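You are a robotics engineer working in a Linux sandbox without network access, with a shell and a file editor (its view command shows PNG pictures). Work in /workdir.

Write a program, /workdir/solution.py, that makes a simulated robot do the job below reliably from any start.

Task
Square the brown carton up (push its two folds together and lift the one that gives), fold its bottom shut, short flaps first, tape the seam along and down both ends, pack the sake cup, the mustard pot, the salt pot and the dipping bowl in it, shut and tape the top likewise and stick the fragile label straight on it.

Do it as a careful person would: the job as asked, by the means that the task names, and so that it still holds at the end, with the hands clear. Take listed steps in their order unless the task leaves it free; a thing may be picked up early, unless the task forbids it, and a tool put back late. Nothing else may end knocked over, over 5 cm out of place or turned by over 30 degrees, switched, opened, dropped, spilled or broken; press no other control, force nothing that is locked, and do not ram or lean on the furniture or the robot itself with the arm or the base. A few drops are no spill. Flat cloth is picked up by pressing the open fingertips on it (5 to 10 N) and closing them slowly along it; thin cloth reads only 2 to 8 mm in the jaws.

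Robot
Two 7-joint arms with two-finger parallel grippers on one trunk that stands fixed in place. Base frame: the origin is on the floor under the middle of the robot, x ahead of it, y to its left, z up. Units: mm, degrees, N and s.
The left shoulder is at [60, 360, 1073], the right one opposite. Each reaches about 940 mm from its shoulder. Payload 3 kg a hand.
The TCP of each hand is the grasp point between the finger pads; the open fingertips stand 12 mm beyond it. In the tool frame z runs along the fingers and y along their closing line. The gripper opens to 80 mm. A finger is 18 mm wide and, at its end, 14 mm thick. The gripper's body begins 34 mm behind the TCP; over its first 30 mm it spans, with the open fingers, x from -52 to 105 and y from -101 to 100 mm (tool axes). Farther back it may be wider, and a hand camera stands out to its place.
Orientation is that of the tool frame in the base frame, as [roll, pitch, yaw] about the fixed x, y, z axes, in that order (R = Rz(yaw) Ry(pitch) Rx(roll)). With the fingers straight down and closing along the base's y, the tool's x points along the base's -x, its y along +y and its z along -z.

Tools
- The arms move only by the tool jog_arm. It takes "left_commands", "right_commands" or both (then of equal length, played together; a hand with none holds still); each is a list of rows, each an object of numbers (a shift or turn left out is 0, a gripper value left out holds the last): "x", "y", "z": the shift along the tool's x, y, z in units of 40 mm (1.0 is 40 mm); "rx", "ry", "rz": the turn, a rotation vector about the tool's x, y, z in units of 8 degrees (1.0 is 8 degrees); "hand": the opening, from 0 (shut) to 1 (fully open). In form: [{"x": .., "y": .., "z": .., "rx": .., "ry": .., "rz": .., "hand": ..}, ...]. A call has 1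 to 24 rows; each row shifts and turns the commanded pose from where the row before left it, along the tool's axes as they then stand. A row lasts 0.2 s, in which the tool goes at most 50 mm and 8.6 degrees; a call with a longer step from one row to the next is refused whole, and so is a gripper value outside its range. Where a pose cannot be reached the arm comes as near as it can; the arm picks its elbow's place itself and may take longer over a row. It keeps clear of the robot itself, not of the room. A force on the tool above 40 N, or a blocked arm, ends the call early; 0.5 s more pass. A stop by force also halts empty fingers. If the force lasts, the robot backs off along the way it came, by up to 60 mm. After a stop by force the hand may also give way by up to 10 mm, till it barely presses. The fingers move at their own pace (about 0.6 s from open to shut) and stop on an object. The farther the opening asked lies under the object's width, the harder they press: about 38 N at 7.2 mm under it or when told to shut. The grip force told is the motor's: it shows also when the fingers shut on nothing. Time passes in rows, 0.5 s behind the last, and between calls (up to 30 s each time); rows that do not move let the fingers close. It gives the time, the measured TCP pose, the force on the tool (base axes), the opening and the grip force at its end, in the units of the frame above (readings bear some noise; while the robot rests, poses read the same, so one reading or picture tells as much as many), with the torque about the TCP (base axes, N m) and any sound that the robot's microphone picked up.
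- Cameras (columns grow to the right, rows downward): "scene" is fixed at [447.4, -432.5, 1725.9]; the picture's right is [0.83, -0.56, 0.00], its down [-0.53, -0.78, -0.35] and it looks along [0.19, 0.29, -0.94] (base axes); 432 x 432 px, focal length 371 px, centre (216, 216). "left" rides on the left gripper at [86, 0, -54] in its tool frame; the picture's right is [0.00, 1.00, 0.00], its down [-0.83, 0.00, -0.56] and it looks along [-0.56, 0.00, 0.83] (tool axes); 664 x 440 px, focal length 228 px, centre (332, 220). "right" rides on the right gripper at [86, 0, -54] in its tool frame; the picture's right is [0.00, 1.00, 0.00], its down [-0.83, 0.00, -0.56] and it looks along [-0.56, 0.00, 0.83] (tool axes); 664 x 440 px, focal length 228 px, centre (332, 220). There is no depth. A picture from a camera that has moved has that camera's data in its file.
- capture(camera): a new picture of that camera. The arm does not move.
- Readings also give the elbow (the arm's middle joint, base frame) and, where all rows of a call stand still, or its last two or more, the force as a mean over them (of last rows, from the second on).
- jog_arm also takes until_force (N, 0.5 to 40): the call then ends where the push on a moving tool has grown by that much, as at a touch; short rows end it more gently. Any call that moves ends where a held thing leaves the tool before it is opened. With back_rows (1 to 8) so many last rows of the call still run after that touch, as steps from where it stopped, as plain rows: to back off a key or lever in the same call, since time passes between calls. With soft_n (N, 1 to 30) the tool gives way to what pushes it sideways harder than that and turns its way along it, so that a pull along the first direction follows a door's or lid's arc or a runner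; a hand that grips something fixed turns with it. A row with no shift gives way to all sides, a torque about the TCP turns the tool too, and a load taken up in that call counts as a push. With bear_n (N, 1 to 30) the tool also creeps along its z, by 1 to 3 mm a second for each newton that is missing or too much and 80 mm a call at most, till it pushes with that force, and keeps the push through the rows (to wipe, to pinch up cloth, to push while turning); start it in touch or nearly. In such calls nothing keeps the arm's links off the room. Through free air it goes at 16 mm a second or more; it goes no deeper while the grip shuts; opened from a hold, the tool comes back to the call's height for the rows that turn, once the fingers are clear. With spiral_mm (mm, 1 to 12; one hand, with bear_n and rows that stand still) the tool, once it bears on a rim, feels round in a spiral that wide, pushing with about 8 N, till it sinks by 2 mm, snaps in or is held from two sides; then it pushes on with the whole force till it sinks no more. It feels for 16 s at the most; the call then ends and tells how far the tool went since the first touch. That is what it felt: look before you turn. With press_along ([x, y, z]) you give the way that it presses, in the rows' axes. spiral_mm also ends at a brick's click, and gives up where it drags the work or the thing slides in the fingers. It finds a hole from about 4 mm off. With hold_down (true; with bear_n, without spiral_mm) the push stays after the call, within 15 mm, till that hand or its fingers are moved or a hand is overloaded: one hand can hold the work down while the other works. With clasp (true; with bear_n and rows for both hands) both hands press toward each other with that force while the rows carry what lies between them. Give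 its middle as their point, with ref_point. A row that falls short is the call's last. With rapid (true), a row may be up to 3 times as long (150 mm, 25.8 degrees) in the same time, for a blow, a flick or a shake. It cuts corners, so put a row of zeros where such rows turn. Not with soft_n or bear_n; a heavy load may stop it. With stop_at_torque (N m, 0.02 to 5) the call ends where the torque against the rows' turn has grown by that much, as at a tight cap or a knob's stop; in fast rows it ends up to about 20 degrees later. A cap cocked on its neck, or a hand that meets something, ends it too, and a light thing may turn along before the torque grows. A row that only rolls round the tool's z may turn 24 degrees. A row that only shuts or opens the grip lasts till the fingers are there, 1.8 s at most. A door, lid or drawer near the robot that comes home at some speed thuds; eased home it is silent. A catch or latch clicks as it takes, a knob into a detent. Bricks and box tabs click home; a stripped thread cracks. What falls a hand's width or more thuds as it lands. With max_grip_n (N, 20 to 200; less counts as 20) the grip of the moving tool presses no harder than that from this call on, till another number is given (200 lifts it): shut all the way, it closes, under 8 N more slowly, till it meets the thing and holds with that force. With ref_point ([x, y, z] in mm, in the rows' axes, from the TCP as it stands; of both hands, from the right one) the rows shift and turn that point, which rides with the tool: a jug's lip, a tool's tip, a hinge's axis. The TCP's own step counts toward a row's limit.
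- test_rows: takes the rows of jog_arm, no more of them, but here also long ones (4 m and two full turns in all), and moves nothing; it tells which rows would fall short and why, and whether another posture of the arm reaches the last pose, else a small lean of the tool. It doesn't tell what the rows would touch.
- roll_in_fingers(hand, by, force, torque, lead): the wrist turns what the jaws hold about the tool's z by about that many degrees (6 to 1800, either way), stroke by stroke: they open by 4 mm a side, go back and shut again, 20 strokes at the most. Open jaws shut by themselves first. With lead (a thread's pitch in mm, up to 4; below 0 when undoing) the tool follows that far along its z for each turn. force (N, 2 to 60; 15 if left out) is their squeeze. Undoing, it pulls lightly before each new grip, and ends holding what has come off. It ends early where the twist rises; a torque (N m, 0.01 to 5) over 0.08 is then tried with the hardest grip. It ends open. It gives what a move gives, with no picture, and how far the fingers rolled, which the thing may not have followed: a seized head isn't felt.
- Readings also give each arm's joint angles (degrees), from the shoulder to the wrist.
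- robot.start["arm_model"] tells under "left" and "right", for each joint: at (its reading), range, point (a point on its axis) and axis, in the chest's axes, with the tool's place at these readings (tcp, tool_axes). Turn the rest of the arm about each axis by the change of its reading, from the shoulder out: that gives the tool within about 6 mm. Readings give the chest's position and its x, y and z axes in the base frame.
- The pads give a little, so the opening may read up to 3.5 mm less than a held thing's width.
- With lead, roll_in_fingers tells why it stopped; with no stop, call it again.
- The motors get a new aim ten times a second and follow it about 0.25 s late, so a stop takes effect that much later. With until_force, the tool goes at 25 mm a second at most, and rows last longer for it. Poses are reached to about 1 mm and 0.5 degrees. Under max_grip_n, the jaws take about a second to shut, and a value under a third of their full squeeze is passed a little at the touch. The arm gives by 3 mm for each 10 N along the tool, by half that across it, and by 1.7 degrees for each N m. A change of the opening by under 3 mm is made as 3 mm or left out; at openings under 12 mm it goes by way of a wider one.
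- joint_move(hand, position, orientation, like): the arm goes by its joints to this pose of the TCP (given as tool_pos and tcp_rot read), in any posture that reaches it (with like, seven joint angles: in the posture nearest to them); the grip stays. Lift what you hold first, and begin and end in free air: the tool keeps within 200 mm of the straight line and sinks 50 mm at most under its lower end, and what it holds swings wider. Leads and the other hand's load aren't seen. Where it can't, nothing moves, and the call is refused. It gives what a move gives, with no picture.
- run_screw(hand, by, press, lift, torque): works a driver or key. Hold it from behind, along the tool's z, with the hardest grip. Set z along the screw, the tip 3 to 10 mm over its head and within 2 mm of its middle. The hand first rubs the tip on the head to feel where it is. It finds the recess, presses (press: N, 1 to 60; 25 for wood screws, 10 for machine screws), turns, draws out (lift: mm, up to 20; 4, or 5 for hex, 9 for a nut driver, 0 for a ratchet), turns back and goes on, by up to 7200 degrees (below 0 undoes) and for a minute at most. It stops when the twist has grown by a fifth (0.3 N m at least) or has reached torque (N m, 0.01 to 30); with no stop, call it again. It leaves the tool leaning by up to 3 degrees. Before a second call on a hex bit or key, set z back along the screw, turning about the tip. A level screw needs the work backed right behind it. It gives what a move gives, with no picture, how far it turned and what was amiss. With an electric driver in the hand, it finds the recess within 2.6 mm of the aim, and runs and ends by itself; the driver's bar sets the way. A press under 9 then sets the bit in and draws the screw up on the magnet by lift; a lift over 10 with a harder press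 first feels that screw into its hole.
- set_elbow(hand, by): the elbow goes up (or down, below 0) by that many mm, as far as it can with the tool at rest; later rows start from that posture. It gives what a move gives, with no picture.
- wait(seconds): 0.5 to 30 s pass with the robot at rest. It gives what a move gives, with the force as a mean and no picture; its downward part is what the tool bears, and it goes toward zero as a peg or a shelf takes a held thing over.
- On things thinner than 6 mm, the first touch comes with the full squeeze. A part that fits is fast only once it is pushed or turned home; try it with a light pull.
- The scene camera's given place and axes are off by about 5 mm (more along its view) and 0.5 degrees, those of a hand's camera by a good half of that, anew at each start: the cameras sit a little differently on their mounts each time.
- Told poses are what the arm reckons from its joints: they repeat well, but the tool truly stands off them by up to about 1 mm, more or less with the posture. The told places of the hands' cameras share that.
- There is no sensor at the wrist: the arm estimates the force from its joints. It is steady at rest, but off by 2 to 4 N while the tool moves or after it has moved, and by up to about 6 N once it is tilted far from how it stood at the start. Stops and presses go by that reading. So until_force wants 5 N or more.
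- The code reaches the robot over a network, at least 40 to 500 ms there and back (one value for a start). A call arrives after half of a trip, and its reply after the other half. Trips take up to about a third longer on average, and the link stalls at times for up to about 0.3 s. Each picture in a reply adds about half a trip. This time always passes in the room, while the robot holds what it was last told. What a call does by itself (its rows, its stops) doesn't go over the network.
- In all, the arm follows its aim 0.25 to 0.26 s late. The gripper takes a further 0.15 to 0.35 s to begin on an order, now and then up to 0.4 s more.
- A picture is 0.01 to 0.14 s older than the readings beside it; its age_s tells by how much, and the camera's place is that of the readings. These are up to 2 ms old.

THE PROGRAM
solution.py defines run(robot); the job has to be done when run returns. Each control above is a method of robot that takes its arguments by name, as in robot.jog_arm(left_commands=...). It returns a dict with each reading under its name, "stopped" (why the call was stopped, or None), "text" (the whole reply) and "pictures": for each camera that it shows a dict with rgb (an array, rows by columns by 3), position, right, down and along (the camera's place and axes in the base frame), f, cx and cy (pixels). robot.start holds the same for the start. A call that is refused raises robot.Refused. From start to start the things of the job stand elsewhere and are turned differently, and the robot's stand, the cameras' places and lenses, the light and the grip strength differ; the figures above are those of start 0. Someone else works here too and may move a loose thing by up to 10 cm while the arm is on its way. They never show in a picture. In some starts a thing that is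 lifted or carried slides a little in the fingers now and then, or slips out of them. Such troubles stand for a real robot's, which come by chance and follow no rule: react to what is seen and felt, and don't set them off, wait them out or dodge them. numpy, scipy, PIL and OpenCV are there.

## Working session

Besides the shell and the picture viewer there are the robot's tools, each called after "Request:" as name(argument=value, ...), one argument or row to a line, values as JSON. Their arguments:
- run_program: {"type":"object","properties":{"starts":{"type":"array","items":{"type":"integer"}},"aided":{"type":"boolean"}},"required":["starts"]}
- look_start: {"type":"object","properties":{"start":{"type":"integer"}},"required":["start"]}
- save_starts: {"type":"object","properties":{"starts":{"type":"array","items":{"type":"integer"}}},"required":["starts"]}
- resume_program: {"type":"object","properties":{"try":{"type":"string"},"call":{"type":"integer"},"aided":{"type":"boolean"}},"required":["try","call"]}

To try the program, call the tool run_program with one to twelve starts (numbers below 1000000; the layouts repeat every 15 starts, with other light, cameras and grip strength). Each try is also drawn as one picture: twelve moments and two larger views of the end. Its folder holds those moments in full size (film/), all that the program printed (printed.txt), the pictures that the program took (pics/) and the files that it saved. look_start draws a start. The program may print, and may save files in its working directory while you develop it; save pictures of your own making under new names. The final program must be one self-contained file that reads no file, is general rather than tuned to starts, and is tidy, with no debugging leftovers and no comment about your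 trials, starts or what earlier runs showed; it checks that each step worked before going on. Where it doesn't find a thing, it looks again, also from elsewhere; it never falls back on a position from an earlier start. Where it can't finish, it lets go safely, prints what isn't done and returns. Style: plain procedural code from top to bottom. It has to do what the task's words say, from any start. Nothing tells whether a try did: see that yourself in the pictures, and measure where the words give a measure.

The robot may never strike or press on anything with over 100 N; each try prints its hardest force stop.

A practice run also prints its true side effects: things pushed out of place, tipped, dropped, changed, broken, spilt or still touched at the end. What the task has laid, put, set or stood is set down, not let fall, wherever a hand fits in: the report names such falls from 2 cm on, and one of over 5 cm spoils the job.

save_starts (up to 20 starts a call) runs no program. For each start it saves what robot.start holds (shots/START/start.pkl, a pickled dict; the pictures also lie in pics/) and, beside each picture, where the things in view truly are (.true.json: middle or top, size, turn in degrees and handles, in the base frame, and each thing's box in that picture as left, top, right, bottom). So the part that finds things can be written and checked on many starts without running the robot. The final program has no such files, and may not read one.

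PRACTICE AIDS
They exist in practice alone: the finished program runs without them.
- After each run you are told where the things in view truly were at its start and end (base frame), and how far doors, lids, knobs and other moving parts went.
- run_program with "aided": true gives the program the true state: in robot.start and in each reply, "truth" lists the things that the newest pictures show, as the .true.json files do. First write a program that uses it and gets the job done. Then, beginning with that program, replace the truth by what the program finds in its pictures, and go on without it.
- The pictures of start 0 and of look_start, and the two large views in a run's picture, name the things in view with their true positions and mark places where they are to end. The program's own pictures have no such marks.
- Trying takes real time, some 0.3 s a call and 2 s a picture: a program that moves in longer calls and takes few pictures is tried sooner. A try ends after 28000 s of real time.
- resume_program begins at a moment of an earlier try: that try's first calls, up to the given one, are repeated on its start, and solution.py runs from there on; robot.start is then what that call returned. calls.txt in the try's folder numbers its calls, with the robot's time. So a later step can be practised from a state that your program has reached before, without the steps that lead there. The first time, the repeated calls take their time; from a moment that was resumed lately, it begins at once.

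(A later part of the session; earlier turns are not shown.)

```bash
cd /workdir; cat src/g_pots.py
```

```text
# ---------------------------------------------------------------- room for the hand

def wrist(hand, pose):
    """Where the forearm ends, and the way from the tool's axis to there."""
    heel, along = pose[0] - pose[1][:, 2] * 207, pose[1][:, 2]
    back = unit(np.cross(np.cross(along, shoulder(hand) - heel), along))
    return heel + back * 88, back


def reach_to_spare(hand, pose):
    """The least of the mm left till the arm is stretched and the degrees left till the wrist is wound up or bent back."""
    arm = wrist(hand, pose)[0] - shoulder(hand)
    wound = swing_and_heading(hand, pose[1])[1] - heading_of(arm) - (135 if hand == "left" else 225)
    slack, bend = ARM - np.linalg.norm(arm), np.degrees(np.arccos(unit(arm) @ pose[1][:, 2]))
    return min(slack, 155 - abs(wound), 2 * (bend - slack / 9))


def drawn_in(hand, pose):
    """The pose, moved toward the robot if the arm doesn't reach it."""
    while np.linalg.norm(arm := wrist(hand, pose)[0] - shoulder(hand)) > ARM - 2:
        pose = shifted(pose, -3 * toward(heading_of(arm)))
    return pose


def hand_balls(hand, pose):
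    """Balls (x, y, z, radius) that fill the fingers, the gripper, its camera, the wrist and the forearm."""
    gap = pose[2] / 2
    balls = [(0, side * (gap + y), z, r) for side in (-1, 1) for y, z, r in ((7, 4, 10), (12, -18, 13))]
    balls += [(0, y, -54, 21) for y in range(-84, 85, 21)] + [(0, y, -80, 30) for y in (-75, 75)]
    balls += [(43 * cos(a), 43 * sin(a), -55, 11) for a in range(0, 360, 45)]
    balls += [(x, y, -59, 19) for x in (72, 98) for y in (-10, 10)] + [(0, 0, z, 52) for z in (-105, -155, -205)]
    balls = vec(*balls)
    balls[:, :3] = pose[0] + balls[:, :3] @ pose[1].T
    centre, back = wrist(hand, pose)
    bracket = np.cross(pose[1][:, 2], back) * (-75 if hand == "left" else 75)
    forearm = unit(shoulder(hand) - centre)
    return np.vstack([balls, *[(*centre + shift, 55) for shift in (0, bracket, bracket + forearm * 80, forearm * 180)]])


def solid(place, half_u=0, half_w=0, top=0, rounded=0, bulge=0):
    """An obstacle: an upright rectangle, widened sideways by rounded, and across and upward by bulge."""
    return place, half_u, half_w, top, rounded, bulge


def gap_to(balls, solids):
    """For each ball, the room between it and the nearest solid."""
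    gaps = np.full(len(balls), np.inf)
    for place, half_u, half_w, top, rounded, bulge in solids:
        u, w, z = ((balls[:, :3] - on_table(place)) @ np.column_stack([toward(place[2]), toward(place[2] + 90), Z])).T
        u, w, z = np.maximum([abs(u) - half_u, abs(w) - half_w, z - top], 1e-9)
        beyond = np.maximum(1 - bulge / np.hypot(w, z), 0)
        aside = np.maximum(np.hypot(u, w * beyond) - rounded, 0)
        gaps = np.minimum(gaps, np.hypot(aside, z * beyond) - balls[:, 3])
    return gaps


def fixtures():
    """The table, the feeder, its label and the paper rolls."""
    feeder = (*local(state["label"], 26, 0, 0)[:2], state["label"][2])
    return [solid(feeder, 999, 999, -8), solid(feeder, 60, 60, 75), solid(state["label"], 58, 39, 76),
            *[solid((state["roll front"] + 400, y, 0), 400, 0, ROLL_HEIGHT, bulge=ROLL_RADIUS) for y in state["rolls"]]]


def other_pots(name):
    return [solid(place, top=POTS[other][0], rounded=POT_RADIUS) for other, place in state["pots"].items() if other != name]


def open_box(place):
    return [solid(place, HALF_LENGTH + 38, HALF_WIDTH + 4, 170), solid(place, HALF_LENGTH + 4, HALF_WIDTH + 54, 162)]


def obstacles(name):
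    return fixtures() + other_pots(name) + state["standing"]


def pack_spot():
    """Where the carton is packed: as far from the pots as the tape gun and the left arm's reach allow."""
    return vec(676, np.clip(state["gun"][1] + 215, -260, -175), ACROSS)


# ---------------------------------------------------------------- handling pots

def pot_pose(place, heading, tilt, short, height, opening=70):
    """A hold of the pot at place, with the TCP at that height and that much short of the pot's axis."""
    return on_table(place, height) - toward(heading) * short * np.sign(tilt), tilted(heading, tilt), opening


def lifted(pose, height, opening=None):
    """The pose that much higher, and a little to the side that the wrist is on."""
    way = 2 * Z - pose[1][:, 2]
    return shifted(pose, way / way[2] * min(height, 70) + Z * max(height - 70, 0), opening)


def best_hold(place, solids, hands=HANDS, tilts=(0, 15, 30, 45, 52), shorts=(0,), height=POT_GRIP, step=15, facing=None):
    """The roomiest way to hold a pot at a place, as (room, hand, heading, tilt, short, height)."""
    holds = []
    for hand, part, tilt, short in itertools.product(hands, range(15, 360, step), tilts, shorts):
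        heading = LOWEST_HEADING[hand] // 15 * 15 + part
        if facing is not None and cos(heading - facing) < 0.9:
            continue
        pose = pot_pose(place, heading, tilt, short, height)
        room = reach_to_spare(hand, pose)
        room = min(room, gap_to(hand_balls(hand, pose), solids).min()) if room > 0 else -99
        ease = min(room, 22) + min(room, 5) - 0.06 * abs(tilt) - 0.01 * abs(heading - 180) - 0.8 * short
        holds.append((ease, room, hand, heading, tilt, short, height))
    return max(holds)[1:]


def travel(hand, pose, height):
    """Go up, across at that height over the table, and down to the pose. A wrist that winds up on the way is unwound."""
    def go():
        up, over = (shifted(end, Z * max(state["table"] + height - end[0][2], 0)) for end in (aim(hand), pose))
        count = (rows_needed(hand, up, over, FREE_PACE, 7.5) + 2) // 3
        move_one(hand, [drawn_in(hand, between(hand, up, over, k / count) if k else up) for k in range(count + 1)] + [pose])

    try:
        go()
    except OutOfReach:
        if aim(hand)[0][2] < state["table"] + 140:
            raise
        unwind(hand)
        go()


def look_from(hand, point, R):
    travel(hand, drawn_in(hand, eye_at(point, R)), 260)
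    return look(hand)


def drag(point, shift, solids=()):
    """Press the right fingertips on a thing's top at point, and slide it over the table."""
    def room(pose):
        return min(min(reach_to_spare("right", end), *gap_to(hand_balls("right", end)[4:], [*fixtures(), *solids]), 15)
                   for end in (pose, shifted(pose, shift)))

    press = max((tips_at(point, tilted(heading, tilt), 40, edge=9 if tilt < 0 else -9)
                 for tilt in (0, 15, 30, 45, 55, -30, -42) for heading in (*range(180, 391, 15), *range(165, 74, -15))), key=room)
    travel("right", shifted(press, Z * 12), 220)
    if move(right=shifted(press, -Z * 10), mm=1, until_force=8):
        move(right=[shifted(aim("right"), way - Z * 3.5) for way in (0, shift)], mm=6)
    move(right=shifted(aim("right"), Z * 40), mm=10)


def stand_aside(hand):
    pose = on_table((480, 430 if hand == "left" else -450), 330), tilted(180), 80
    if np.linalg.norm(aim(hand)[0] - pose[0]) > 5:
        travel(hand, pose, 260)
        unwind(hand)


def search_pots():
    """Look for the loose pots again, note where they are, and right one that has rolled over."""
    for attempt in range(9):
        stand_aside("right")
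        views = [look_from("left", on_table((x, y), 380 - 5 * attempt), tilted(heading, 25))
                 for x, y, heading in ((600, 60, 150), (640, state["rolls"][0] - 130, 180), (780, 60, 0))]
        found = {name: find_pot(views, name, (750, 100), (230, 420)) for name in state["pots"]}
        state["pots"].update({name: place for name, place in found.items() if place is not None})
        missing = next((name for name, place in found.items() if place is None), None)
        if missing is None:
            return
        fallen = find_fallen_pot(views, missing, obstacles(missing)[1:])
        if fallen is not None:
            try:
                right_pot(missing, *fallen)
            except Slip as slip:
                leave_pot(slip.args[0])
    raise RuntimeError(f"the {missing} doesn't stand anywhere in sight")


def leave_pot(hand):
    let_go(hand, 70)
    move_one(hand, lifted(aim(hand), 60), mm=12)


def hover(name, hold):
    _, hand, *grip = hold
    stand_aside(HANDS[hand == "left"])
    travel(hand, lifted(pot_pose(state["pots"][name], *grip), 60, 80), 240)


def away_from_edge(name, hand):
    """The shift that takes a gripped pot clear of the table's front edge, over which it might roll if it slipped."""
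    def free(shift):
        pose, ball = shifted(aim(hand), shift, 54), (*on_table(place + shift, 30), POT_RADIUS)
        return min(reach_to_spare(hand, pose), *gap_to(np.vstack([hand_balls(hand, pose), ball]), solids)) > 3

    place, solids = state["pots"][name], obstacles(name)[1:]
    shifts = [toward(way) * far for way in range(-60, 61, 15) for far in range(0, 141, 20)]
    shifts.sort(key=lambda shift: np.linalg.norm(shift) / 3 - min(place[0] + shift[0], 700))
    return next(shift for shift in shifts if not shift.any() or all(free(shift * k / 4 + Z * 14) for k in range(1, 5)))


def grip_pot(name, hold, lift=True):
    _, hand, *grip = hold
    pose = pot_pose(state["pots"][name], *grip)
    move_one(hand, [lifted(pose, 40), pose], mm=8, until_force=12)
    if np.linalg.norm(aim(hand)[0] - pose[0]) < 4 and 30 < shut(hand, 25) < 58:
        state["taken at"][hand] = aim(hand)
        if lift:
            inward = shifted(lifted(aim(hand), 14), away_from_edge(name, hand))
            move_one(hand, [lifted(aim(hand), 14), inward, lifted(inward, 46)], mm=12)
        return True
    leave_pot(hand)
    return False


def put_pot(hand, pose):
    travel(hand, lifted(pose, 60), 240 if state["standing"] else 150)
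    move_one(hand, lifted(pose, 7), mm=8)
    move_one(hand, lifted(pose, -0.3), mm=1, until_force=7)
    leave_pot(hand)


def pick_pot(name, hold, lift=True):
    """Take a pot and lift it a little. False if it isn't where it was noted; then its new place is noted."""
    hover(name, hold)
    noted = state["pots"][name]
    place = find_pot([look(hold[1])], name, noted, (120, 120))
    if place is not None:
        state["pots"][name] = place
        if np.linalg.norm(place - noted) > 7:
            return False
        if grip_pot(name, hold, lift):
            return True
    search_pots()
    return False


def free_spot(name, hold, near):
    """A free spot near that place where this hold can set the pot down, and the pose for that."""
    _, hand, _, tilt, short, height = hold
    front = min(640, *(place[0] for place in state["pots"].values()))
    spots = vec(*[(x, y, state["table"] + 30, POT_RADIUS) for x in np.arange(front, 860, 12) for y in np.arange(-60, state["rolls"][0], 12)])
    room = np.minimum(gap_to(spots, fixtures()[1:] + other_pots(name)), gap_to(spots - (0, 0, 30, 0), state["keep out"]) + 20)
    wish = np.minimum(room, 50) - 0.12 * np.linalg.norm(spots[:, :2] - near, axis=1) + np.minimum(spots[:, 0] - 630, 0)
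    spots = [spots[k] for k in np.argsort(-wish) if room[k] > 20 and np.linalg.norm(spots[k, :2] - state["pots"][name][:2]) > 25]
    for spot in spots[:150]:
        room, _, *grip = best_hold(spot, obstacles(name), (hand,), (tilt,), (short,), height)
        if room > 6 and best_hold(spot, fixtures() + other_pots(name) + open_box(pack_spot()), tilts=(0, 30, 45))[0] > 6:
            return vec(*spot[:2], 0), pot_pose(spot, *grip, None)
    return None, None


def holds_for(names):
    """Ways to take one of these pots, the surest first: where it is tight, higher up and with the fingers' edges."""
    wide, tight = dict(shorts=(0, 8)), dict(tilts=(-30, -22, -14, -6, 2), step=5)
    for least, short, high in ((3, None, False), (2, 0, False), (-1, 0, True), (-2, 3, True), (-4, 6, True)):
        for name in names:
            way = wide if short is None else dict(tight, shorts=(short,), height=HIGHEST_GRIP[name] if high else POT_GRIP + 2)
            holds = sorted((best_hold(state["pots"][name], obstacles(name), (hand,), **way) for hand in HANDS), reverse=True)
            yield from ((name, hold) for hold in holds if hold[0] > least)


def ways_out(name):
    """Short slides of a pot over free table as (room for a hand at the end, shift), the roomiest first."""
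    place, solids, ways = state["pots"][name], obstacles(name), []
    for shift in (toward(way) * far for far in (45, 70, 100) for way in range(0, 360, 15)):
        balls = vec(*[(*on_table(place + shift * part, 20), POT_RADIUS - 2) for part in (0.25, 0.5, 0.75, 1)])
        if (place + shift)[0] > 620 and gap_to(balls, solids[1:] + (state["standing"] or state["keep out"][:1])).min() > 0:
            ways.append((best_hold(place + shift, solids, tilts=(0, 30, 45))[0], shift))
    return sorted(ways, key=lambda way: -way[0])


def slide_pot(name, hold):
    """Slide a pot to where it can be held better. False if there is no way to such a place."""
    room, hand, *grip = hold
    for room_there, shift in ways_out(name):
        poses = [pot_pose(state["pots"][name] + shift * part, *grip, 70 if part == 1 else 50) for part in (0.33, 0.66, 1)]
        on_the_way = min(min(reach_to_spare(hand, pose), *gap_to(hand_balls(hand, pose), obstacles(name))) for pose in poses)
        if room_there > 5 and on_the_way > min(room, 2) - 1:
            if pick_pot(name, hold, lift=False):
                move_one(hand, [shifted(aim(hand), Z + way) for way in (0, shift)], mm=4, until_force=15)
                state["pots"][name] = state["pots"][name] + shift
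                leave_pot(hand)
            return True
    return False


def shift_pot(names, near):
    """Carry the first of these pots that a hand has room for to a free spot. Held by its shoulder, a pot may
    slip out, so it is rather slid."""
    for name, hold in holds_for(names):
        if hold[5] > POTS[name][0] and slide_pot(name, hold):
            return True
        spot, pose = free_spot(name, hold, near)
        if spot is None:
            continue
        if pick_pot(name, hold):
            put_pot(hold[1], pose)
            state["pots"][name] = spot
            state["shifted"].append(name)
        return True
    return False


def right_pot(name, place, axis):
    """Take a fallen pot with the hand leaning one way, and set it down leaning the other way, as upright as may be.
    Where there is no room for that, any hold brings it into the open."""
    def best_turn(hold):
        held = tilted(*hold[2:4]).T @ axis
        return max(((tilted(hold[2], tilt) @ held)[2] - abs(tilt - hold[3]) / 2000, tilt) for tilt in range(-30, 53, 2))

    state["pots"][name] = place
    holds = [best_hold(place, obstacles(name), tilts=(tilt,), facing=heading_of(axis) + side)
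             for tilt in (-30, 52, -15, 35, 0, 20) for side in range(0, 360, 45)]
    roomy = sorted((hold for hold in holds if hold[0] > 1), key=best_turn, reverse=True)
    for hold in itertools.chain(roomy, (hold for _, hold in holds_for([name]))):
        pose = free_spot(name, (*hold[:3], best_turn(hold)[1], 0, POT_GRIP + hold[4]), (740, place[1]))[1]
        if pose is not None:
            hover(name, hold)
            if grip_pot(name, hold):
                put_pot(hold[1], pose)
            return
    raise RuntimeError(f"no hand can get at the {name}, which has rolled over")


def hook_pot(name):
    """Put one fingertip into a pot that no hold has room for, and slide it to where there is more."""
    def room(hook):
        hand, poses = hook[0], [shifted(hook[1], shift * part) for part in (0, 0.5, 1)]
        return min(min(12, reach_to_spare(hand, pose), *gap_to(hand_balls(hand, pose), solids)) for pose in poses)

    place, solids = state["pots"][name], obstacles(name)
    mouth = on_table(place, POTS[name][0] - 6)
    hooks = [(hand, tips_at(mouth + toward(heading + side) * 47, tilted(heading, tilt), 80))
             for tilt, hand, heading, side in itertools.product((0, -8, 15, -16, 32, -28), HANDS, range(0, 360, 10), (90, -90))]
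    for _, shift in ways_out(name)[:3]:
        hand, pose = hook = max(hooks, key=room)
        if room(hook) > -4:
            stand_aside(HANDS[hand == "left"])
            travel(hand, lifted(pose, 60), 240)
            move_one(hand, lifted(pose, 14), mm=8)
            move_one(hand, pose, mm=2, until_force=6)
            move_one(hand, shifted(aim(hand), shift), mm=4, until_force=15)
            move_one(hand, lifted(aim(hand), 60), mm=8)
            search_pots()
            return True
    return False


def free_pots(names):
    """Shift one of these pots toward the packing place. Failing that, slide one out of its corner, or shift
    another pot away, the least handled and nearest first."""
    def rank(other):
        distance = min(np.linalg.norm(state["pots"][other] - state["pots"][name]) for name in names)
        return other in names, state["shifted"].count(other), distance

    fresh = [name for name in names if state["shifted"][-2:] != [name, name]]
    cornered = (name for name in names if best_hold(state["pots"][name], fixtures() + state["standing"], shorts=(0, 8))[0] < 3)
    require(shift_pot(fresh, (640, pack_spot()[1] + 290))
            or any(hook_pot(name) for name in cornered)
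            or any(shift_pot([other], (600, state["rolls"][0])) for other in sorted(state["pots"], key=rank)),
            f"no hand can get at the {names[0]}")


def clear_pots(keep_out):
    """Move those pots that stand where the carton needs room, or that it would shut off."""
    def in_the_way(name):
        place = state["pots"][name]
        return (gap_to(vec((*on_table(place), POT_RADIUS)), keep_out)[0] < 0
                or best_hold(place, fixtures() + open_box(pack_spot()))[0] < 4)

    state["keep out"], state["standing"] = keep_out, []
    for _ in range(20):
        names = [name for name in POTS if in_the_way(name)]
        if not names:
            return
        try:
            free_pots(names)
        except Slip as slip:
            leave_pot(slip.args[0])
            search_pots()
    raise RuntimeError("the pots could not be moved out of the carton's way")
```

```bash
cd /workdir; cat src/h_box.py src/j_pack.py
```

```text
# ---------------------------------------------------------------- squaring the carton up

def within_reach(flat):
    """Where the flat carton has to lie for the left hand to reach its left fold."""
    way = (shoulder("left") - local(flat, -195, 0, 0)) * (1, 1, 0)
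    return flat + unit(way) * max(np.linalg.norm(way) - 755, 0)


def lying_spot():
    return vec(660, np.clip(state["gun"][1] + 225, -240, -165), -25)


def carton_way():
    """The parts of the table that the carton and the fingers pass over till it stands."""
    flat, near, lying = state["box"], within_reach(state["box"]), lying_spot()
    parts = np.linspace(0, 1, 6)
    return ([solid(flat + (near - flat) * part, 181, 127, rounded=8) for part in parts]
            + [solid(near + (lying - near) * part, 80, 127, rounded=12) for part in parts]
            + [solid(near, 222, 100, rounded=6), solid(lying, 112, 127, rounded=12), solid((*WORK_SPOT, 0), rounded=150)])


def locate_flat():
    for shift in (-70, -130):
        view = look_from("right", on_table(state["box"], 330) + X * shift, tilted(180, 20))
        flat = find_flat([view], state["box"], (110, 110, 20), 0)
        if flat is not None:
            moved = np.linalg.norm(flat[:3] - state["box"])
            state["box"] = flat[:3]
            return moved
    raise RuntimeError("the flat carton can't be seen")


def make_room():
    """Clear the pots out of the carton's way and draw it within reach of both hands."""
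    for _ in range(5):
        clear_pots(carton_way())
        stand_aside("left")
        if locate_flat() > 10:
            continue
        flat, near = state["box"], within_reach(state["box"])
        if np.linalg.norm(near - flat) < 12:
            return
        drag(local(flat, 0, 0, 10), near - flat)
        state["box"] = near
    raise RuntimeError("the flat carton could not be brought within reach")


def at_folds(place, front, side, squeeze=1, left_tilt=0, right_tilt=0):
    """Both hands' poses against the two folds, while the lower walls rise at these angles from their shared edge."""
    u, edge = toward(place[2]), local(place, 0, 0, BOARD)
    inward = u * cos((side - front) / 2) + Z * sin((side - front) / 2)
    corner = BOARD * sin((front + side) / 2)
    left = edge + (Z * sin(front) - u * cos(front)) * 2 * HALF_LENGTH + inward * (0.75 * squeeze - corner)
    right = edge + (Z * sin(side) + u * cos(side)) * 2 * HALF_WIDTH - inward * (0.25 * squeeze - corner)
    left_axes, right_axes = tilted(place[2] + 180, -left_tilt), tilted(place[2], -right_tilt)
    return (left - left_axes @ vec(-9, 0, 9), left_axes, 50), (right - right_axes @ vec(-9, 0, 4), right_axes, 50)


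def move_both(pairs, **options):
    return move(*map(list, zip(*pairs)), **options)


def feel_table(hand):
    """Touch the table under the upright fingers and tell its height."""
    require(move_one(hand, shifted(aim(hand), -Z * 14), mm=1, until_force=6), "the fingers don't feel the table")
    height = measured(hand)[0][2] - 12
    move_one(hand, shifted(aim(hand), Z * 3))
    return height


def square_up():
    """Push the folds together, lift the left one, overbend the creases so that they stay, and lay the tube down."""
    flat, lying = state["box"], lying_spot()
    edge, middle, end = (vec(*local(place, u, 0, 0)[:2], place[2]) for place, u in ((flat, 30), (lying, 30), (lying, 105)))
    for hand, pose in zip(HANDS[::-1], at_folds(edge + toward(edge[2]) * 5, 0, 2, -26)[::-1]):
        travel(hand, shifted(pose, Z * 30), 200)
    move(*[shifted(aim(hand), -Z * 24) for hand in HANDS], mm=8)
    heights = [feel_table(hand) for hand in HANDS]
    require(max(abs(height - state["table"]) for height in heights) < 5, "a hand came down on the carton")
    state["table"] = np.mean(heights)
    move(*at_folds(edge, 0, 2, -20), mm=10)
    move(*at_folds(edge, 0, 2, 26), mm=4)
    rising = [(5, 2, 26), (12, 2, 24), (18, 4, 16), (22, 12, 6), (27, 22, 3), (35, 35, 2, 15, 5), (45, 45, 1, 25, 10)]
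    move_both([at_folds(edge, *shape) for shape in rising], mm=9, deg=4)
    move_both([at_folds(edge + (middle - edge) * k / 6, 45, 45, 1, 25, 10) for k in range(1, 7)], mm=9, deg=4)
    move_both([at_folds(middle, *shape) for shape in ((52, 52, 1, 28, 15), (58, 58, 1, 30, 18), (67, 67, 1, 30, 20))], mm=9, deg=4)
    call("wait", seconds=30)
    lowering = [(0, 56, 56, 28, 15), (0.1, 46, 56, 28, 10), (0.3, 35, 66, 30, 5), (0.5, 25, 75, 30, 0), (0.75, 14, 85, 30, 0), (1, 6, 91, 30, 0)]
    for part, front, side, *tilts in lowering:
        move(*at_folds(middle + (end - middle) * part, front, side, 1, *tilts), mm=9, deg=4)
    u = toward(lying[2])
    move(shifted(aim("left"), -u * 20), shifted(aim("right"), u * 25), mm=2)
    move([shifted(aim("left"), -u * 40 + Z * 10), shifted(aim("left"), -u * 50 + Z * 230)], shifted(aim("right"), u * 20 + Z * 80), mm=20)
    state["box"] = lying


def stand_up():
    """Take the lying tube by its upper near flap and stand it on its top flaps, bottom up."""
    def upended(part):
        point = on_table(grip + (local(goal, 40, 76.75, 0) - grip) * part, 223 * sin(90 * part) + level * cos(90 * part) + 4 + 12 * part)
        return tips_at(point, turn(Z, (ACROSS - place[2]) * part) @ turn(u, -90 * part) @ R)

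    goal, roof = vec(*WORK_SPOT, ACROSS), outline(rectangle(-106, 106, -127, 127, 157), 12, (4, 4, 2))
    for attempt in range(4):
        views = look_from_stations(state["box"] + (40 - 20 * attempt, 0, 0))
        place, score = fit(views, roof, state["box"], (110, 110, 16, 10) if attempt else (70, 50, 8, 10), 5)
        if score < 0.4:
            continue
        u, w = toward(place[2]), toward(place[2] + 90)
        level, R = 155.25 + place[3], axes(w, Z)
        grip = local(place, 40, -97.5, level)
        stand_aside("left")
        move(right=[(grip - w * 60 + Z * 120, tilted(place[2] - 90, -10), 60), tips_at(grip - w * 50, R)])
        move(right=tips_at(grip, R), mm=15)
        if 2 < shut("right", 30) < 6:
            with suppress(Slip):
                move(right=[upended(part) for part in np.linspace(0, 1, 13)], mm=15, deg=5)
                move(right=shifted(upended(1), -Z * 18), mm=2, until_force=6)
        done = np.degrees(np.arcsin(np.clip(-aim("right")[1][2, 2], 0, 1))) / 90
        let_go("right", 40)
        move(right=shifted(aim("right"), -60 * aim("right")[1][:, 2]), mm=15)
        if done > 0.65:
            state["box"] = place[:3] + (goal - place[:3]) * done
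            return
    raise RuntimeError("the squared carton could not be stood up")


# ---------------------------------------------------------------- flaps

def turn_box(shape, side, goal):
    """Slide the carton to a place by the flap on one side (given as a heading from the seam)."""
    base, short, long = shape
    depth, hinge, splay = (HALF_WIDTH, WALL + BOARD, -long / 2) if side else (HALF_LENGTH, WALL, -short / 2)

    def pinch(place, out=47, opening=None):
        n = toward(place[2] + side)
        flap = n * sin(splay) + Z * cos(splay)
        point = on_table(place, base + hinge) + n * (depth + BOARD / 2) + flap * out
        return tips_at(point, axes(-flap, n if side else -n), opening)

    for _ in range(4):
        start = locate_box(*shape)
        if (abs(start - goal) < (15, 15, 7)).all():
            return
        stand_aside("left")
        move(right=pinch(start, 110, 80))
        move(right=pinch(start), mm=12)
        if 2 < shut("right", 30) < 6:
            with suppress(Slip):
                move(right=[shifted(pinch(start + (goal - start) * part), Z) for part in np.linspace(0, 1, 8)], mm=15, deg=5)
            done = min(np.linspace(0, 1, 21), key=lambda part: np.linalg.norm(pinch(start + (goal - start) * part)[0] - aim("right")[0]))
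            state["box"] = start + (goal - start) * done
        let_go("right", 80)
        move(right=pinch(state["box"], 110), mm=15)
    raise RuntimeError("the carton could not be turned")


def fold_short_flaps(base, start, end):
    """Plough both short flaps in with one finger each, and hold them far past level, since they spring back.
    False if they jam."""
    def plough(angle, away=0, up=0):
        radius, stand_off = np.interp(angle, (0, 50), (50, 36)), BOARD + 14 * max(cos(angle + 25), 0)
        poses = []
        for side in (-1, 1):
            R = turn(toward(state["box"][2] + 90), 25 * side) @ tilted(state["box"][2] - 90)
            pad = on_box(side * (HALF_LENGTH - radius * sin(angle) + stand_off * cos(angle) + away), 0,
                         base + WALL + radius * cos(angle) + stand_off * sin(angle) + up)
            poses.append(tips_at(pad - R[:, 1] * side * 40, R, 80))
        return poses

    move_both([plough(start, 25, 80), plough(start, 25)])
    if move_both([plough(angle) for angle in np.linspace(start, 36, 5)], mm=5, until_force=14):
        move_both([plough(start, 25), plough(start, 25, 80)], mm=12)
        return False
    move_both([plough(angle) for angle in np.linspace(48, end, 10)], mm=6)
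    call("wait", seconds=25)
    move_both([plough(130), plough(110), plough(85), plough(60), plough(40, 0, 100)], mm=12)
    return True


def long_plough(base, side, angle, away=0, up=0):
    radius, stand_off = np.interp(angle, (0, 90), (56, 50)), BOARD + 9 * abs(sin(angle - 52))
    point = on_box(0, side * (HALF_WIDTH - radius * sin(angle) + stand_off * cos(angle) + away),
                   base + WALL + BOARD + radius * cos(angle) + stand_off * sin(angle) + up)
    return tips_at(point, tilted(state["box"][2] + 90 * side, -38), 70)


def fold_long_flaps(base, start, hands):
    """Plough the long flaps on these hands' sides shut, and hold them there."""
    sides = {hand: 1 if hand == "left" else -1 for hand in hands}
    move(**{hand: [long_plough(base, side, start, 50, 80), long_plough(base, side, start, 35)] for hand, side in sides.items()})
    move(**{hand: [long_plough(base, side, angle) for angle in np.linspace(start, 96, 10)] for hand, side in sides.items()}, mm=6, deg=4)


def fold_long_flaps_over_pots():
    """Over the pots the short flaps can't be overbent. They would jam the first long flap unless they are held down."""
    press = tips_at(on_box(0, 55, WALL - 5), tilted(state["box"][2] + 90), 72)
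    move([shifted(press, Z * 110), shifted(press, Z * 40)], long_plough(0, -1, -45, 50, 80))
    move(left=press, mm=6)
    fold_long_flaps(0, -45, ["right"])
    move(left=shifted(press, Z * 90), mm=15)
    fold_long_flaps(0, -60, ["left"])


def hold_seam(base):
    """The left hand takes over both long flaps, astride the seam at its near end."""
    def astride(angle):
        point = on_box(-60, 62 - 62 * sin(angle) + BOARD * cos(angle), base + WALL + BOARD + 62 * cos(angle) + BOARD * sin(angle))
        return tips_at(point, tilted(state["box"][2] + 130, -38), 20, edge=9)

    call("wait", seconds=15)
    move(left=[long_plough(base, 1, 70), long_plough(base, 1, 40), astride(35)], mm=10, deg=4)
    move(left=[astride(angle) for angle in (55, 70, 80, 90, 95)], mm=6, deg=4)
    move(right=[long_plough(base, -1, 96, 40, 30), long_plough(base, -1, 96, 160, 90)], mm=20)


def splay_flaps(heading, depth, hinge, angle):
    """Bend two opposite top flaps outward; heading points to the left hand's one."""
    def push(bend, up=0):
        radius, stand_off = np.interp(bend, (0, 90), (54, 50)), 9 * abs(cos(bend - 15))
        middle = on_table(state["box"], hinge + radius * cos(bend) + stand_off * sin(bend) + up)
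        return [tips_at(middle + toward(way) * (depth + radius * sin(bend) - stand_off * cos(bend)), tilted(way, -15), 64)
                for way in (heading, heading + 180)]

    move_both([push(40, 110), push(-8, 45)])
    move_both([push(bend) for bend in np.linspace(-8, angle, 7)], mm=7)
    move_both([push(angle * 0.7), push(angle * 0.4), push(12), push(12, 60), push(40, 110)], mm=12)


def turn_over():
    """Clasp the carton by its long walls and roll it end over end in two quarter turns, setting it down between."""
    def clasp(u, z, roll, dip, gap):
        poses, rolled = [], turn(toward(state["box"][2] + 90), roll)
        for side in (1, -1):
            R = tilted(state["box"][2] + 90 * side, dip - 90)
            poses.append(tips_at(on_box(u, side * (HALF_WIDTH + BOARD + gap + 9 * abs(sin(dip))), z), rolled @ R, 60))
        return poses

    move_both([clasp(-45, 250, 0, 50, 50), clasp(-45, 150, 0, 12, 20)])
    move(*clasp(-45, 150, 0, 12, -4), mm=5)
    move(*clasp(-45, 160, 0, 10, -4), mm=5)
    state["box"] = vec(WORK_SPOT[0], np.clip(state["rolls"][0] - 480, -240, WORK_SPOT[1]), -6)   # the left wrist clears the roll
    move_both([clasp(-45, 200, 0, 0, -4), clasp(-30, 235, 20, 0, -4), clasp(0, 235, 70, 0, -4),
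               clasp(15, 200, 90, 0, -4), clasp(15, 165, 90, 0, -4)], mm=10, deg=5)
    move(*clasp(15, 152, 90, 0, -4), mm=3)
    move_both([clasp(15, 152, 90, 0, 15), clasp(-45, 152, 90, 0, 15)], mm=10)
    move(*clasp(-45, 152, 90, 0, -4), mm=5)
    move_both([clasp(-45, 180, 90, 0, -4), clasp(-30, 195, 110, 0, -4), clasp(0, 195, 150, 0, -4),
               clasp(20, 165, 180, 0, -4), clasp(20, 125, 180, -13, -4), clasp(20, 102, 180, -14, -4)], mm=10, deg=5)
    move(*clasp(20, 88, 180, -14, -4), mm=3)
    move_both([clasp(20, 90, 180, -14, 12), clasp(10, 150, 180, -25, 45), clasp(-10, 280, 180, -25, 80)], mm=15)
    state["box"] = state["box"] - toward(state["box"][2]) * 25
# ---------------------------------------------------------------- packing

def fetch_pot(name):
    """Take the pot with the right hand, held for packing. False if it first had to be found or moved within reach."""
    state["keep out"], state["standing"] = [solid(state["box"], HALF_LENGTH + 125, 400)], open_box(state["box"])
    hold = best_hold(state["pots"][name], obstacles(name), ("right",), (30,))
    if hold[0] > 4:
        return pick_pot(name, hold)
    free_pots([name])
    return False


def in_box(u, w, z, roll=0, pivot=0, opening=None):
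    """The right hand's pose in the carton with the TCP at (u, w, z) and the camera over the nearer long wall, then
    rolled about a point pivot above the TCP so that the fingers swing toward greater u. The gripper is as long as
    the carton, so only this reaches the ends."""
    rolled = turn(toward(state["box"][2] + 90), -roll)
    return on_box(u, w, z + pivot) - rolled @ Z * pivot, rolled @ tilted(state["box"][2] + 90 * np.sign(w), 30), opening


def look_in_box():
    return [look_from("right", on_box(0, 0, 290), tilted(180, 34))]


def set_in(name, u, across, roll):
    """Fetch a pot and stand it on the carton's floor; across gives w at three heights on its way down.
    False if it slipped and stands elsewhere in the carton."""
    floor = (2 * BOARD if roll else BOARD) + 14 * abs(sin(roll))
    way = [in_box(u, w, floor + POT_GRIP + height, roll, -POT_GRIP) for w, height in zip(across, (190, 45, 0))]
    for _ in range(12):
        try:
            if fetch_pot(name):
                travel("right", way[0], 240)
                move(right=way[1], mm=15)
                move(right=way[2], mm=4, until_force=15)
                require(aim("right")[0][2] < way[2][0][2] + 15, f"something is in the {name}'s way in the carton")
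                let_go("right", width("right") + 11)
                move(right=shifted(aim("right"), Z * 30), mm=10)
                return True
        except Slip as slip:
            leave_pot(slip.args[0])
            if slip.args[0] == "right" and find_pot(look_in_box(), name, state["box"], (60, 88)) is not None:
                return False
            search_pots()
    raise RuntimeError(f"the {name} could not be packed")


def push_to_end(side, w):
    """Put the shut fingers beside the pot just set down, and open them to slide it to that end."""
    move(right=in_box(0, w, 78, -12 * side, 60))
    shut("right", 20)
    move(right=[in_box(0, w, 44, -12 * side, 60), in_box(0, w, 44, 8 * side, 60)], mm=8, deg=4)
    move(right=[in_box(0, w, 44, 8 * side, 60, opening) for opening in range(14, 57, 6)], mm=1)
    move(right=in_box(0, w, 80, opening=46), mm=10)


def pack_pots():
    places = (("dipping bowl", 32, (-18, -37, -43), 17), ("mustard pot", -32, (-16, -33, -38), -17),
              ("salt pot", 0, (25, 44, 26), 0), ("sake cup", 0, (-18, -37, -41), 0))
    stood = {}
    for name, u, across, roll in places:
        if set_in(name, u, across, roll):
            if roll:
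                push_to_end(np.sign(roll), across[-1])
            move(right=in_box(0, across[0], 250), mm=20)
            stood[name] = 72 * np.sign(u), 0.7 * across[-1], 0
        del state["pots"][name]
        locate_box(0, -27, -42)
    views = look_in_box()
    for name, spot in stood.items():
        mouth = outline(circle(0, 0, POTS[name][0] + BOARD, POTS[name][1]), 99, ANY)
        require(fit(views, mouth, on_box(*spot)[:2], (27, 32), 3)[1] > 0.7, f"the {name} doesn't stand in the carton")
```

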